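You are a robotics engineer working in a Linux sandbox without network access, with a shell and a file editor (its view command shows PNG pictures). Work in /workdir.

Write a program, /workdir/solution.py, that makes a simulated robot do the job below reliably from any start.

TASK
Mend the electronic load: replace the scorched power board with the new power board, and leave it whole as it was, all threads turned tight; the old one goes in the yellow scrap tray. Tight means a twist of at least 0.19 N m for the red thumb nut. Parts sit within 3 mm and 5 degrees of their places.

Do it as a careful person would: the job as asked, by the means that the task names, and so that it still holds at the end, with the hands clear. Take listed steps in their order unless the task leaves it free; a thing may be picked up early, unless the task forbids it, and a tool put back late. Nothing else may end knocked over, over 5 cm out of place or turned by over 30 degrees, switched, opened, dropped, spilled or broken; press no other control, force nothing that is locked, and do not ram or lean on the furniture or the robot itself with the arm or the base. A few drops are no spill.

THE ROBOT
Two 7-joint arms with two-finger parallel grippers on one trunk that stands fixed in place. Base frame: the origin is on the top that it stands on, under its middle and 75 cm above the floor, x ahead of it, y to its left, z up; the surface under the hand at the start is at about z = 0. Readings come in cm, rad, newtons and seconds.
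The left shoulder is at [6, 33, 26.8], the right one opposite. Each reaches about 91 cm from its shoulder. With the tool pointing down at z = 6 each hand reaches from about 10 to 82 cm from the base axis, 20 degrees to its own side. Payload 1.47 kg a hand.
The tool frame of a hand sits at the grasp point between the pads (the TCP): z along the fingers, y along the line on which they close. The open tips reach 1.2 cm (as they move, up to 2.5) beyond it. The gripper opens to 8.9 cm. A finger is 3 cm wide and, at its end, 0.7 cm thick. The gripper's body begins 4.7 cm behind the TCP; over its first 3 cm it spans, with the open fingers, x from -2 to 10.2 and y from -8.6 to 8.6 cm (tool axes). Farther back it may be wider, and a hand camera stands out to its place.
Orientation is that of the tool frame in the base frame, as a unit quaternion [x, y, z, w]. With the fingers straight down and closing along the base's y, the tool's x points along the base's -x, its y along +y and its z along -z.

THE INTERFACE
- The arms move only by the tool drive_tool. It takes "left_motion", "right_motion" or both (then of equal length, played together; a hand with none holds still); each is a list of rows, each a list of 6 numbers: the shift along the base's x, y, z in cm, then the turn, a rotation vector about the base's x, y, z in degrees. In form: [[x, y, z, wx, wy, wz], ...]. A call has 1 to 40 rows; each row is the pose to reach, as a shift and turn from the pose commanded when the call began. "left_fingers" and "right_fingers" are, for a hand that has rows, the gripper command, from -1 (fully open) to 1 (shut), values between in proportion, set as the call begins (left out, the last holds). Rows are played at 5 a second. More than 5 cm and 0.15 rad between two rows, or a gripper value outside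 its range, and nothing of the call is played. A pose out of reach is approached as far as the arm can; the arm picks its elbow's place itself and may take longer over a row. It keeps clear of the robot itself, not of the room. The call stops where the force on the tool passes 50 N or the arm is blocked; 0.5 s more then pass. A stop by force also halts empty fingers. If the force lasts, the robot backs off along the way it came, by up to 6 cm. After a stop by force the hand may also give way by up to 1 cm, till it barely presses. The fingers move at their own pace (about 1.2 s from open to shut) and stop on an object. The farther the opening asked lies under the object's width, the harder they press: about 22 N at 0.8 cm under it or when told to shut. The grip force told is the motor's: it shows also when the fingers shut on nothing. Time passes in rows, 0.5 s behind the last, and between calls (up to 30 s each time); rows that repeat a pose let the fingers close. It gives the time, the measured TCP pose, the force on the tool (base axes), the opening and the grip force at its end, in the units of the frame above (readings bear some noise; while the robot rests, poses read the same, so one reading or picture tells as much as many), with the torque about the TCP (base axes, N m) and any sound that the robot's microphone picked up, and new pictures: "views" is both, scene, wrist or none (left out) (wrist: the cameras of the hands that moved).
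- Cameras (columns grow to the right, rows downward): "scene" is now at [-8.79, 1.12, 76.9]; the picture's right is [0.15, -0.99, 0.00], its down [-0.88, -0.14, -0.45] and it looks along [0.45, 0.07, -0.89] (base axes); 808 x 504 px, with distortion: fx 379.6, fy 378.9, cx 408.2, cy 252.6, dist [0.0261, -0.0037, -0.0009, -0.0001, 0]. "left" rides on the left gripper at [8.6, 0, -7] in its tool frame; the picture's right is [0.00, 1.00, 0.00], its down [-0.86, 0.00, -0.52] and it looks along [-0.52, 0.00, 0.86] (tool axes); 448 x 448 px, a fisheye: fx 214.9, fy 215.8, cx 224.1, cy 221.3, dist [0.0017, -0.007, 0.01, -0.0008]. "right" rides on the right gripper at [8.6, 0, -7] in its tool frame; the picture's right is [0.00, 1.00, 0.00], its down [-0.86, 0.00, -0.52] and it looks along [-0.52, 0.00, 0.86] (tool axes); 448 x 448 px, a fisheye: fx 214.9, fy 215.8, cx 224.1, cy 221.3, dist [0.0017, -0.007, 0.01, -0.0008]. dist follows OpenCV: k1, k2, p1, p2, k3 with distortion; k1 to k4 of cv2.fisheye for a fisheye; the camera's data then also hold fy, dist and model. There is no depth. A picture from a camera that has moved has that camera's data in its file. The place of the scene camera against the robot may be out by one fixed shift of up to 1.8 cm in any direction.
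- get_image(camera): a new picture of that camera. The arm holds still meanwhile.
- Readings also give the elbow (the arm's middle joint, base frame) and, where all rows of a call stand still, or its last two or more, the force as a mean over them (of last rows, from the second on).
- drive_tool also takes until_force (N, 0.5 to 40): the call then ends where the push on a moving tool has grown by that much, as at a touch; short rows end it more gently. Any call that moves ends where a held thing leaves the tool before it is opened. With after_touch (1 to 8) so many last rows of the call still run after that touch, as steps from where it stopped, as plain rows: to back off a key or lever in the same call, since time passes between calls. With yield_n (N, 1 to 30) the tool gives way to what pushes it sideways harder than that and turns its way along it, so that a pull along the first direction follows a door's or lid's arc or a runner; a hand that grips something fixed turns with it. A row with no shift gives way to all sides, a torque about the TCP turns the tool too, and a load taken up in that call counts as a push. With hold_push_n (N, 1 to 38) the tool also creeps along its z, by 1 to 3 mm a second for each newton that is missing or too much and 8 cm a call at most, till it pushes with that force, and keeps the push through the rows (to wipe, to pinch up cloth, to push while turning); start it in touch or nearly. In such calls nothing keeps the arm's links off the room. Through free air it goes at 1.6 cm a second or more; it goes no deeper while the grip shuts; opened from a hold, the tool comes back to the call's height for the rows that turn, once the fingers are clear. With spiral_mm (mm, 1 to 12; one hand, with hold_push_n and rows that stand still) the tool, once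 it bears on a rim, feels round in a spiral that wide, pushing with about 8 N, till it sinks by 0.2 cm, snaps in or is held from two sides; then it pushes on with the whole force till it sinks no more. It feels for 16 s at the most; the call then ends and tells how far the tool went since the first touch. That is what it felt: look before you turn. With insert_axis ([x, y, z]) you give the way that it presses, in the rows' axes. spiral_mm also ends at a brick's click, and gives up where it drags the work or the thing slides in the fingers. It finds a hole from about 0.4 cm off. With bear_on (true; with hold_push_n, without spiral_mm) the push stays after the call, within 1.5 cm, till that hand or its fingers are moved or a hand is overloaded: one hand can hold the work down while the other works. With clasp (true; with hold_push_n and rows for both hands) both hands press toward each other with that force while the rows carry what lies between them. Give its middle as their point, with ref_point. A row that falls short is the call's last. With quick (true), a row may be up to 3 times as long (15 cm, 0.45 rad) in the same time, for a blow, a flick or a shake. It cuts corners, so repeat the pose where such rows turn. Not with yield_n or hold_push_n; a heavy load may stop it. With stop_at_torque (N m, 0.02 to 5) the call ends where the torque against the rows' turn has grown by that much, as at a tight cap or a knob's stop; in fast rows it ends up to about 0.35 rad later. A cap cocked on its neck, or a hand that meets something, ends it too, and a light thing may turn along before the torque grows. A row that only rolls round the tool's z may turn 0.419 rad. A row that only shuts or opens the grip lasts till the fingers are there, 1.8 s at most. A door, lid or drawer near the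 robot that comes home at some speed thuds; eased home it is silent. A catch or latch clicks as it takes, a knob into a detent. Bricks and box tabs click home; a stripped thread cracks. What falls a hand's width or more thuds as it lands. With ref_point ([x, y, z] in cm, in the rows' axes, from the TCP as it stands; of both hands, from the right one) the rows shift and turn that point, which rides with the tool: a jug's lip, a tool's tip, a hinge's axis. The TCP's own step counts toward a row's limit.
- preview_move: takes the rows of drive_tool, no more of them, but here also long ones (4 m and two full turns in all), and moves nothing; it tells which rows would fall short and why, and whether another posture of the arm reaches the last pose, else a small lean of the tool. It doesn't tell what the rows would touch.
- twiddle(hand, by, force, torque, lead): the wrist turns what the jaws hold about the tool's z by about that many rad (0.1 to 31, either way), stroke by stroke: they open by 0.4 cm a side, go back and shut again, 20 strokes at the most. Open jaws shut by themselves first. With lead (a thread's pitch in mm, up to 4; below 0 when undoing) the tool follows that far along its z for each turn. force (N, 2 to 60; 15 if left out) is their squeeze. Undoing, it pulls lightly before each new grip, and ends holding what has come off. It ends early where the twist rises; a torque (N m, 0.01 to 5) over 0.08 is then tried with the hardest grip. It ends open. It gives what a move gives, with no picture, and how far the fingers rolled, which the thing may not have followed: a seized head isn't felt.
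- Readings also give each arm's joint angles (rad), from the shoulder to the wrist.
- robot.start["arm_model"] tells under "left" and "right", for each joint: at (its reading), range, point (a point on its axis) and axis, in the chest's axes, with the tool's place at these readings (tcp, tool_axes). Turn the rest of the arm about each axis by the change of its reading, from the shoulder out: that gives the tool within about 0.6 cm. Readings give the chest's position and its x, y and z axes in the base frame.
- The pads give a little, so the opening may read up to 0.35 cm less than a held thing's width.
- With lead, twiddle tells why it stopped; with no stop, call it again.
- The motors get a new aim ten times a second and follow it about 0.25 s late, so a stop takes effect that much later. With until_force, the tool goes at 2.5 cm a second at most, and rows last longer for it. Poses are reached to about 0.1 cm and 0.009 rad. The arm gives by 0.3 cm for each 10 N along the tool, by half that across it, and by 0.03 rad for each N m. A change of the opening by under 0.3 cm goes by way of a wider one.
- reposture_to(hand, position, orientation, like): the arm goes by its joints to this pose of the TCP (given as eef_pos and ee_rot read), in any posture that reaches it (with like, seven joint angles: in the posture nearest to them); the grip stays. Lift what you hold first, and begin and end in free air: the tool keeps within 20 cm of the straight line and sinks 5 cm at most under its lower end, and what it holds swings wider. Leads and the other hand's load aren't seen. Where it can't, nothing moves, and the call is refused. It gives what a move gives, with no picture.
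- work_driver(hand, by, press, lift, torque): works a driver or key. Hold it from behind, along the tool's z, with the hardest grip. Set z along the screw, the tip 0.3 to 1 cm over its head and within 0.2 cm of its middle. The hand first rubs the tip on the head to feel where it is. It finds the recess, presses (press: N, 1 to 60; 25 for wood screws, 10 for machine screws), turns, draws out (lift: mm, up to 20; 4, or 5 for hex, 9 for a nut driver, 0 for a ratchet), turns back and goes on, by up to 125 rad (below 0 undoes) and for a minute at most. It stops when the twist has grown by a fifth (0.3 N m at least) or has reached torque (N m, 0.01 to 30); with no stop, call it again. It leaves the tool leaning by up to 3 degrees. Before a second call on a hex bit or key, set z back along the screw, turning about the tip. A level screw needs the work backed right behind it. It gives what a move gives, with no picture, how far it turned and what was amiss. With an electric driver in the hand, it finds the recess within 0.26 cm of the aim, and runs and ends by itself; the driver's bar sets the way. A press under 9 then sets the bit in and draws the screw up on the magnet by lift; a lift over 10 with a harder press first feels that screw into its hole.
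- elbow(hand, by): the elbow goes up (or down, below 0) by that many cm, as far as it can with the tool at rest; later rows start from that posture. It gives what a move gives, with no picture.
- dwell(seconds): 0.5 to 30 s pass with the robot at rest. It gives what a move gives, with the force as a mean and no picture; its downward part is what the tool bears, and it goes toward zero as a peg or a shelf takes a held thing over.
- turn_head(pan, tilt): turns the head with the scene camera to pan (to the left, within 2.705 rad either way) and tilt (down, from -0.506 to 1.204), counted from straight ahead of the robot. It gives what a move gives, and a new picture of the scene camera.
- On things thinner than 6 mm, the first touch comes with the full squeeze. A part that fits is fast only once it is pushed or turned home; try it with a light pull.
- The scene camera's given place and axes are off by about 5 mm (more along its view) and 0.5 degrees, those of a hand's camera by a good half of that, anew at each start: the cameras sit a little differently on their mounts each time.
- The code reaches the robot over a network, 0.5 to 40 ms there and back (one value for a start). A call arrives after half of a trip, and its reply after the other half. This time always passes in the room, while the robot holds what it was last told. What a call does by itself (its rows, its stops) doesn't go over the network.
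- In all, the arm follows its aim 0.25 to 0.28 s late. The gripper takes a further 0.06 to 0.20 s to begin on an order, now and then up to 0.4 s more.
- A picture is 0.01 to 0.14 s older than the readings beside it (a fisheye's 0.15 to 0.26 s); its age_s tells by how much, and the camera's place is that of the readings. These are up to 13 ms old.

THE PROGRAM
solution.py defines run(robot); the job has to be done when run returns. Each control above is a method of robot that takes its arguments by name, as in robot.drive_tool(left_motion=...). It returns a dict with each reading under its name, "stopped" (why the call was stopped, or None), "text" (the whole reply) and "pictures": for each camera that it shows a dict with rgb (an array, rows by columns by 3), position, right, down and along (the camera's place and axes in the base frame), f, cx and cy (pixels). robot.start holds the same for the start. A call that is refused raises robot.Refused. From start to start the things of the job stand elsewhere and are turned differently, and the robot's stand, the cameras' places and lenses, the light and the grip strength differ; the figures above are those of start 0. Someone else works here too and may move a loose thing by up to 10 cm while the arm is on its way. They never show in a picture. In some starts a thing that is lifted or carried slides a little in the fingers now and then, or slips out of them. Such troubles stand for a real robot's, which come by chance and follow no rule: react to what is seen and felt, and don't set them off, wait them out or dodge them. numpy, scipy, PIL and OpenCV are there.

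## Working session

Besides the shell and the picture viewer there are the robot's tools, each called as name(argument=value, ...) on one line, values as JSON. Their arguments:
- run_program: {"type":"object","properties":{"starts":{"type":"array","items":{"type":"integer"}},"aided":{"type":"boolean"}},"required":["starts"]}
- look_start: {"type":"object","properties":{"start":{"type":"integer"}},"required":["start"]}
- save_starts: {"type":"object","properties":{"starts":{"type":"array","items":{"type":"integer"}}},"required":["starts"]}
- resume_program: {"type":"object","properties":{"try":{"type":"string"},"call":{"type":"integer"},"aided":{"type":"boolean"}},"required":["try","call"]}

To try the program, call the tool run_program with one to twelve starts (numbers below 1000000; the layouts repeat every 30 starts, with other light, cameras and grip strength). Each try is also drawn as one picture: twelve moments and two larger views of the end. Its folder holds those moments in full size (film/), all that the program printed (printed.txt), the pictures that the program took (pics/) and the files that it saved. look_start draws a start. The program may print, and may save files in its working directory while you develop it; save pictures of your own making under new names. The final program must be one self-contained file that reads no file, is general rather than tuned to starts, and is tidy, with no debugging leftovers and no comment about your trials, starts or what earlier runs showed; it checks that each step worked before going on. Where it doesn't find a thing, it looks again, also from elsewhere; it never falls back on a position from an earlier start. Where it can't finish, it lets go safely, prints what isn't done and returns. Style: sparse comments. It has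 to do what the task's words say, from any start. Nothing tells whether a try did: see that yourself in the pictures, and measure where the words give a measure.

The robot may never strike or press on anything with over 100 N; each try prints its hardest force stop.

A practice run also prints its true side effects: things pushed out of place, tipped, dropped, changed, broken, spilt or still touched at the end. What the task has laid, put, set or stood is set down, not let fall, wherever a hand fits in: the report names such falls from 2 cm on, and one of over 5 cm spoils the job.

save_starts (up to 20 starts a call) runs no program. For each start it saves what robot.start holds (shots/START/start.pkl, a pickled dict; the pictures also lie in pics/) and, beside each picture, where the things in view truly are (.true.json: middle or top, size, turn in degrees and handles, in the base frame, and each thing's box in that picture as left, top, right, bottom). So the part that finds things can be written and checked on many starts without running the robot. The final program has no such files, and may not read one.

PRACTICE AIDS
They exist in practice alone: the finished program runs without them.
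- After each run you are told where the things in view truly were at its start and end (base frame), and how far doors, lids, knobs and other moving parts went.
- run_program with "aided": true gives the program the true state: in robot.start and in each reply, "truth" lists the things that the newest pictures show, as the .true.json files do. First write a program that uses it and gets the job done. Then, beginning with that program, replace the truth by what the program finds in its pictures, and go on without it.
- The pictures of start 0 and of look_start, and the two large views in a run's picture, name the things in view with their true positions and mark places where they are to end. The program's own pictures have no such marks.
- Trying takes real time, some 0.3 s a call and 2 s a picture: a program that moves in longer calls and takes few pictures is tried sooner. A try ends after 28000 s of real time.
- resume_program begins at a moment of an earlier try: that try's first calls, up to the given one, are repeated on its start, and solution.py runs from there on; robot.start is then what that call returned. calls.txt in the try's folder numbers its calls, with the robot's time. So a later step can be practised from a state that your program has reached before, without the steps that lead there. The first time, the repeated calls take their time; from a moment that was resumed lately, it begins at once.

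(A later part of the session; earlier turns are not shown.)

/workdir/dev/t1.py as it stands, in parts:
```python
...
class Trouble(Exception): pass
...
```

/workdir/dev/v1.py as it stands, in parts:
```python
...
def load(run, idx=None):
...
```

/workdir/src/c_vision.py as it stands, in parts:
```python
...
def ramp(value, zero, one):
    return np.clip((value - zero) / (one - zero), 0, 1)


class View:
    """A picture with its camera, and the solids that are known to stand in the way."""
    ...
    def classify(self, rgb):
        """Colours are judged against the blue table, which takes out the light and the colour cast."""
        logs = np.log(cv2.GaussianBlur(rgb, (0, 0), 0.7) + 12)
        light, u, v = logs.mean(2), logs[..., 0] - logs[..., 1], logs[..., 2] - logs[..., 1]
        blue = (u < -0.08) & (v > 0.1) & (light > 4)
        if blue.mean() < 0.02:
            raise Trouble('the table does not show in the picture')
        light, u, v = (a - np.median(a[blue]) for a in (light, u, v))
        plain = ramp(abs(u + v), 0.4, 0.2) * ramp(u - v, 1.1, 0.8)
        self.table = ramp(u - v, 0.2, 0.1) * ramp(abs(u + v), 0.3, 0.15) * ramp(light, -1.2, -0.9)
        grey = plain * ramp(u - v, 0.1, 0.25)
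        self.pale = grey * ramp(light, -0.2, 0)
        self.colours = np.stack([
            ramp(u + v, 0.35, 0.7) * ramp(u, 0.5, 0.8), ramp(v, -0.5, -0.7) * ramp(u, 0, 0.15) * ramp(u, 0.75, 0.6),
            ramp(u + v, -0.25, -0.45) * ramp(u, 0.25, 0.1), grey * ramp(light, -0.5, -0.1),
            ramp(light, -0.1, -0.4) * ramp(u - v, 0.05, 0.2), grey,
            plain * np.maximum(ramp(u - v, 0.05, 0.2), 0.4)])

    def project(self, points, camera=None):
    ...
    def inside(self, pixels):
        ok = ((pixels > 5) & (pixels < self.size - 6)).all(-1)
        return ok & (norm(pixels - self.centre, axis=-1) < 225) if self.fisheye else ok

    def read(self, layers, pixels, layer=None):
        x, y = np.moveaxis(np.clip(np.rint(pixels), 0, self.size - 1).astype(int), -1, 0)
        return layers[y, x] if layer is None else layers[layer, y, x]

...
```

View /workdir/v/a.png

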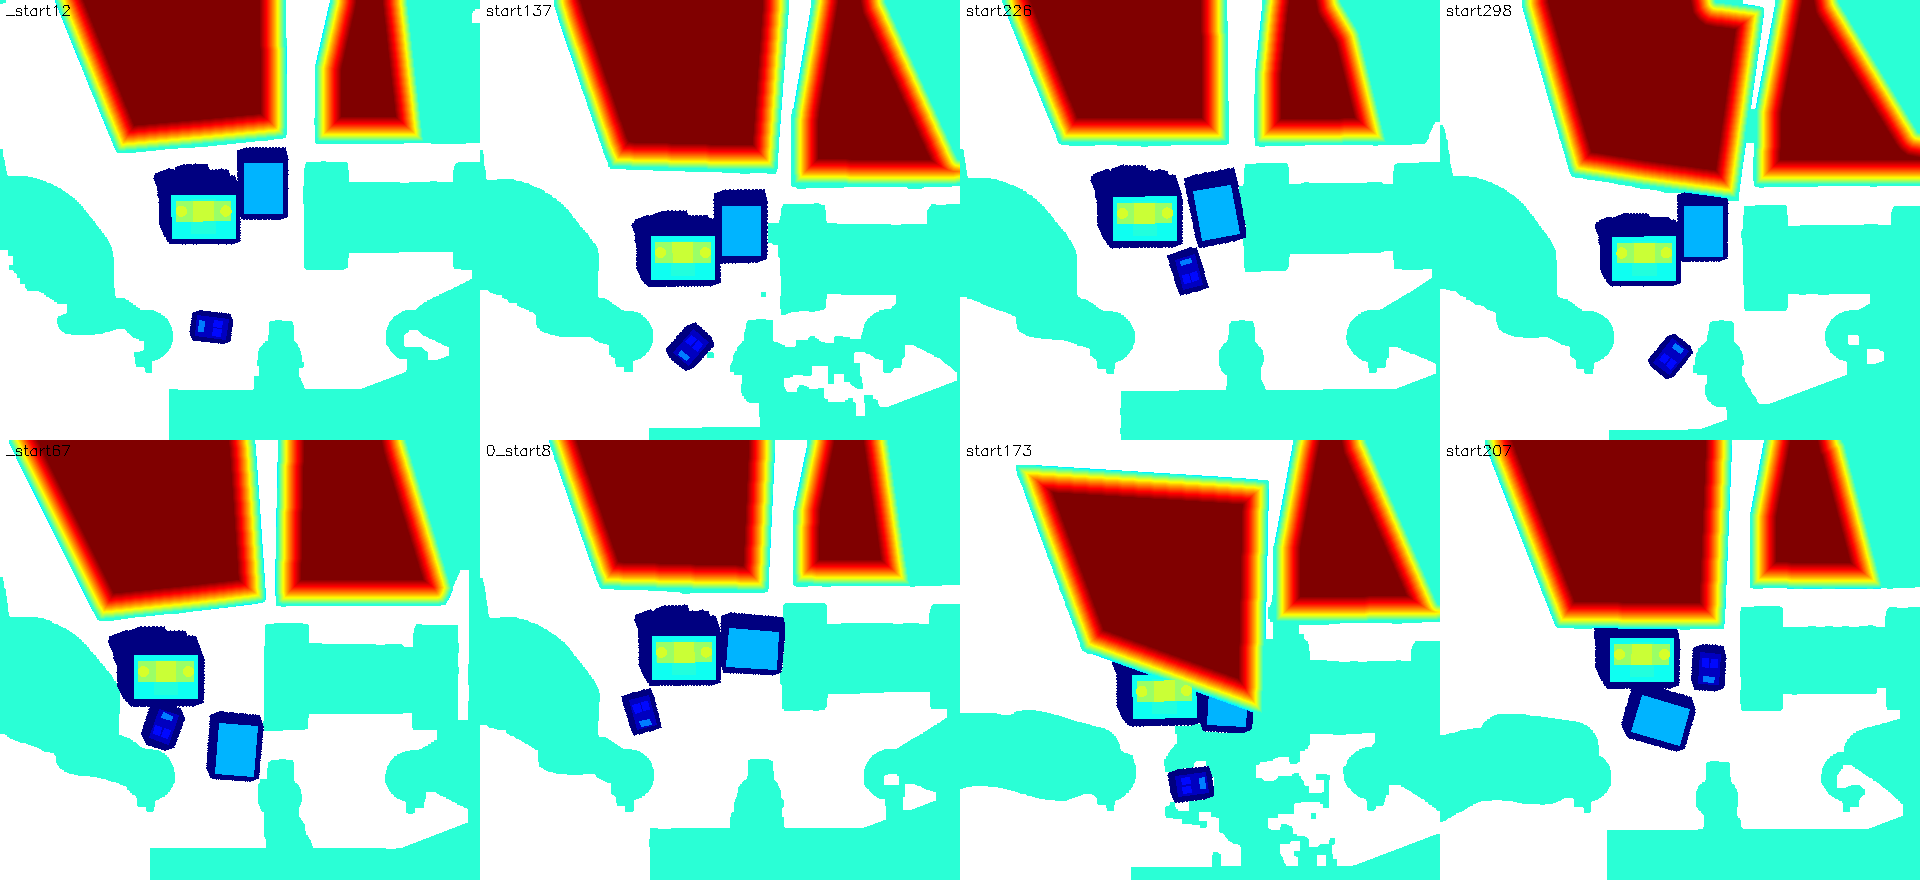

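```bash
cd /workdir && cat > dev/t7.py <<'EOF'
import pickle, glob, sys, time
def note(*a): pass
for f in 'a_geometry b_parts c_vision'.split(): exec(open(f'/workdir/src/{f}.py').read())
rows = []
for run in ('008_start173', '010_start137'):
    sh = pickle.load(open('/workdir/runs/' + run + '/shots.pkl', 'rb')); p = sh[0][2]['pictures']['scene']; v = View(p)
    rgb = np.float32(p['rgb']); logs = np.log(cv2.GaussianBlur(rgb, (0, 0), 0.7) + 12)
    light, u, w = logs.mean(2), logs[..., 0] - logs[..., 1], logs[..., 2] - logs[..., 1]
    blue = (u < -0.08) & (w > 0.1) & (light > 4); print([np.median(a[blue]).round(2) for a in (light, u, w)])
    g = lambda a: cv2.applyColorMap(np.uint8(np.clip(a, 0, 1) * 255), cv2.COLORMAP_JET)
    rows.append(np.hstack([a[:, 100:700] for a in (p['rgb'][..., ::-1], g((w - u) / 1.0), g((light - 4) / 1.6))]))
cv2.imwrite('/workdir/v/a.png', np.vstack(rows))
EOF
python3 dev/t7.py
```

```text
[np.float32(4.89), np.float32(-0.24), np.float32(0.27)]
[np.float32(4.99), np.float32(-0.24), np.float32(0.3)]
```

View /workdir/v/a.png

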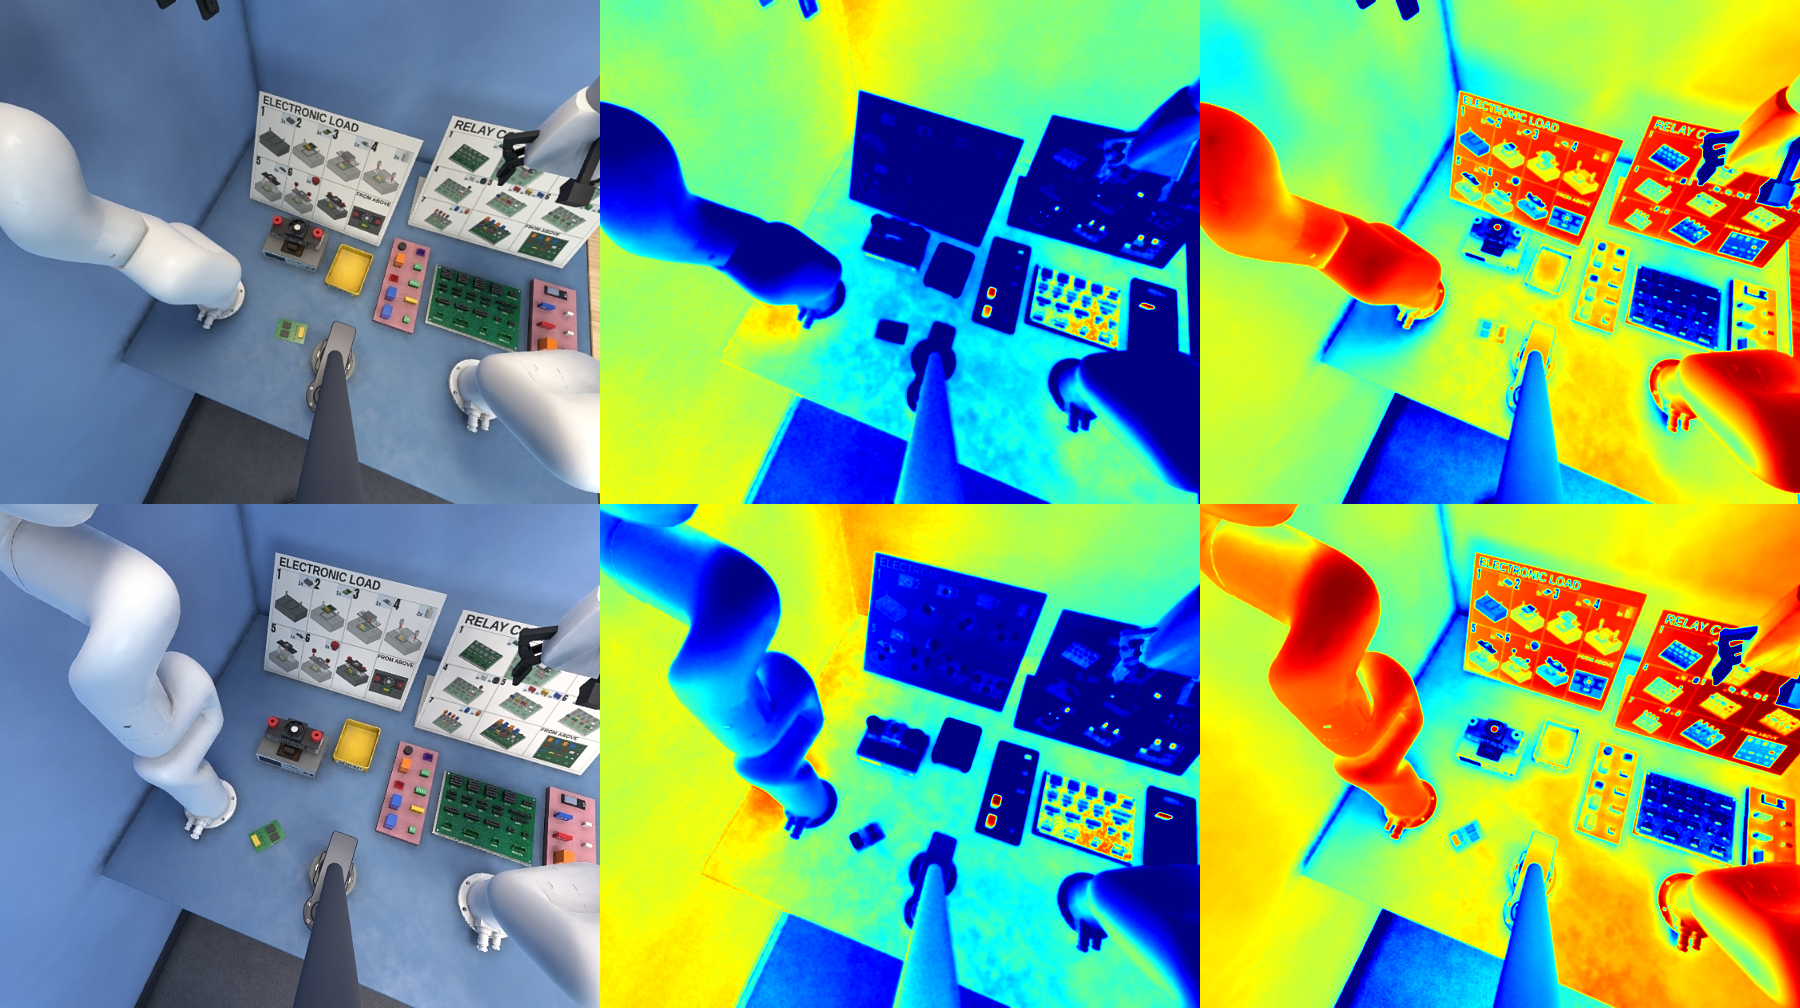

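```bash
cd /workdir && python3 - <<'EOF'
c = open('src/c_vision.py').read()
old = c[c.index("        blue = (u < -0.08)"):c.index("        self.colours = np.stack([")]
new = '''        around = np.array([[x, y, 0] for x in range(0, 50) for y in range(-15, 35)], float)
        pixels = self.project(around)
        samples = np.array([self.read(a, pixels[self.inside(pixels)]) for a in (light, u, v)])
        blue = (samples[0] > 3.8) & (samples[1] < -0.05) & (samples[2] > 0.07)
        if blue.sum() < 20:
            raise Trouble('the table does not show in the picture')
        light, u, v = (a - np.median(sample[blue]) for a, sample in zip((light, u, v), samples))
        plain = ramp(abs(u + v), 0.4, 0.2) * ramp(u - v, 1.1, 0.8)
        self.table = ramp(u - v, 0.26, 0.16) * ramp(abs(u + v), 0.3, 0.15) * ramp(light, -1.2, -0.9)
        self.pale = plain * ramp(u - v, 0.2, 0.3) * ramp(light, -0.2, 0)
        grey = plain * ramp(u - v, 0.08, 0.22)
'''
c = c.replace(old, new)
open('src/c_vision.py', 'w').write(c)
EOF
sed -i 's/^class Trouble.*$/def note(*a): pass/' dev/t1.py; python3 dev/t1.py; python3 dev/t6.py >/dev/null
cat > dev/t8.py <<'EOF'
exec(open('/workdir/dev/t1.py').read().split("if __name__")[0])
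import json
for n in range(30):
    s = pickle.load(open(f'/workdir/shots/{n}/start.pkl', 'rb')); p = s['pictures']['scene']; v = View(p)
    tr = json.load(open(glob.glob(f'/workdir/shots/{n}/**/*scene*.true.json', recursive=True)[0]))
    tr = tr if isinstance(tr, list) else [x for x in tr.values() if isinstance(x, list)][0]
    lf = [t for t in tr if 'load leaflet' in t['name']][0]; c = np.array(lf['centre'])
    g = np.array([[x, y, 0] for x in np.arange(12, 26, .5) for y in np.arange(-4, 22, .5)])
    pts = np.array([[c[0] + dx, c[1] + y, z] for y in np.arange(-12, 12, .5) for dx, z in ((-8, 4), (-7, 7), (-6, 10))])
    print(n, '%.2f %.2f |' % (v.read(v.table, v.project(g)).mean(), v.read(v.pale, v.project(g)).mean()), '%.2f' % v.read(v.pale, v.project(pts)).mean(), end='   ' if n % 5 < 4 else '\n')
EOF
python3 dev/t8.py
```

```text
008_start103 | 0.69 (0.59) [-1.43 -0.76]   1.0 | 0.77 (0.34) [-1.51 -0.37]   0.1 | 0.84 (0.28) [-0.76 -0.52]   1.4 6.0s
008_start137 | 0.81 (0.61) [-0.71  0.14]   0.2 | 0.77 (0.33) [-0.89  0.44]   0.1 | 0.89 (0.36) [-0.28  0.19]   0.2 4.7s
008_start173 | 0.75 (0.67) [-0.28 -0.21]   0.6 | 0.69 (0.42) [ 0.75 -0.1 ]   0.5 | 0.85 (0.31) [ 0.11 -0.26]   1.1 4.6s
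008_start207 | 0.81 (0.72) [-1.11  0.41]   0.1 | 0.50 (0.44) [-0.83  0.48]  -0.2 | 0.94 (0.26) [-1.11  0.9 ]   0.1 5.7s
008_start226 | 0.82 (0.64) [-0.83 -0.32]   0.6 | 0.68 (0.43) [-0.46 -0.16]   0.4 | 0.90 (0.31) [-0.6  -0.25]   0.4 4.6s
008_start255 | 0.82 (0.60) [ 0.09 -0.06]  -0.4 | 0.77 (0.00) [-0.15  0.15]   0.5 | 0.92 (0.37) [0.37 0.21]  -0.2 4.8s
008_start298 | 0.83 (0.60) [-0.76 -0.22]   0.2 | 0.77 (0.33) [-0.95 -0.03]   0.2 | 0.82 (0.25) [-0.46 -0.11]   0.3 5.3s
/008_start30 | 0.80 (0.68) [ 0.81 -0.54]  -0.1 | 0.86 (0.00) [ 0.79 -0.52]  -0.1 | 0.87 (0.22) [ 0.78 -0.43]   0.1 4.5s
008_start303 | 0.89 (0.68) [-0.48 -0.6 ]   0.3 | 0.76 (0.40) [-0.22 -0.55]  -0.1 | 0.89 (0.22) [-0.39 -0.51]   1.0 5.8s
008_start344 | 0.76 (0.63) [-0.44 -0.96]   0.5 | 0.60 (0.47) [ 0.29 -0.9 ]   0.3 | 0.90 (0.38) [-0.31 -0.82]  -0.5 4.5s
008_start381 | 0.66 (0.56) [-1.38 -0.54]   0.1 | 0.72 (0.34) [-1.82  0.03]  -0.7 | 0.80 (0.23) [-0.53 -0.29]  -0.5 4.6s
/008_start67 | 0.80 (0.59) [-0.45 -0.61]  -0.0 | 0.80 (0.55) [-0.33 -0.23]  -0.6 | 0.87 (0.36) [-0.18 -0.51]  -0.2 4.7s
/010_start12 | 0.84 (0.64) [-0.3  -0.02]   0.1 | 0.84 (0.00) [-0.3  -0.03]  -0.1 | 0.93 (0.36) [-0.28 -0.  ]  -0.5 5.5s
010_start137 | 0.84 (0.62) [-0.7   0.14]   0.2 | 0.77 (0.33) [-0.86  0.44]   0.2 | 0.89 (0.37) [-0.28  0.19]   0.1 4.4s
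010_start226 | 0.83 (0.66) [-0.82 -0.33]   0.4 | 0.71 (0.43) [-0.46 -0.15]   0.3 | 0.91 (0.36) [-0.6  -0.25]   0.3 5.4s
010_start298 | 0.84 (0.60) [-0.76 -0.22]   0.1 | 0.78 (0.35) [-0.97 -0.03]   0.1 | 0.80 (0.28) [-0.45 -0.11]   0.2 5.7s
/010_start67 | 0.78 (0.58) [-0.44 -0.62]  -0.2 | 0.78 (0.54) [-0.3  -0.23]  -0.6 | 0.86 (0.35) [-0.17 -0.52]  -0.1 4.0s
s/010_start8 | 0.80 (0.64) [-0.6  -0.14]   0.2 | 0.59 (0.00) [-0.63  0.16]   0.3 | 0.90 (0.34) [-0.4  -0.22]   0.0 5.1s
0 0.89 0.00 | 0.62   1 0.99 0.00 | 0.66   Traceback (most recent call last):
  File "/workdir/dev/t8.py", line 7, in <module>
    lf = [t for t in tr if 'load leaflet' in t['name']][0]; c = np.array(lf['centre'])
         ~~~~~~~~~~~~~~~~~~~~~~~~~~~~~~~~~~~~~~~~~~~~~~^^^
IndexError: list index out of range
```

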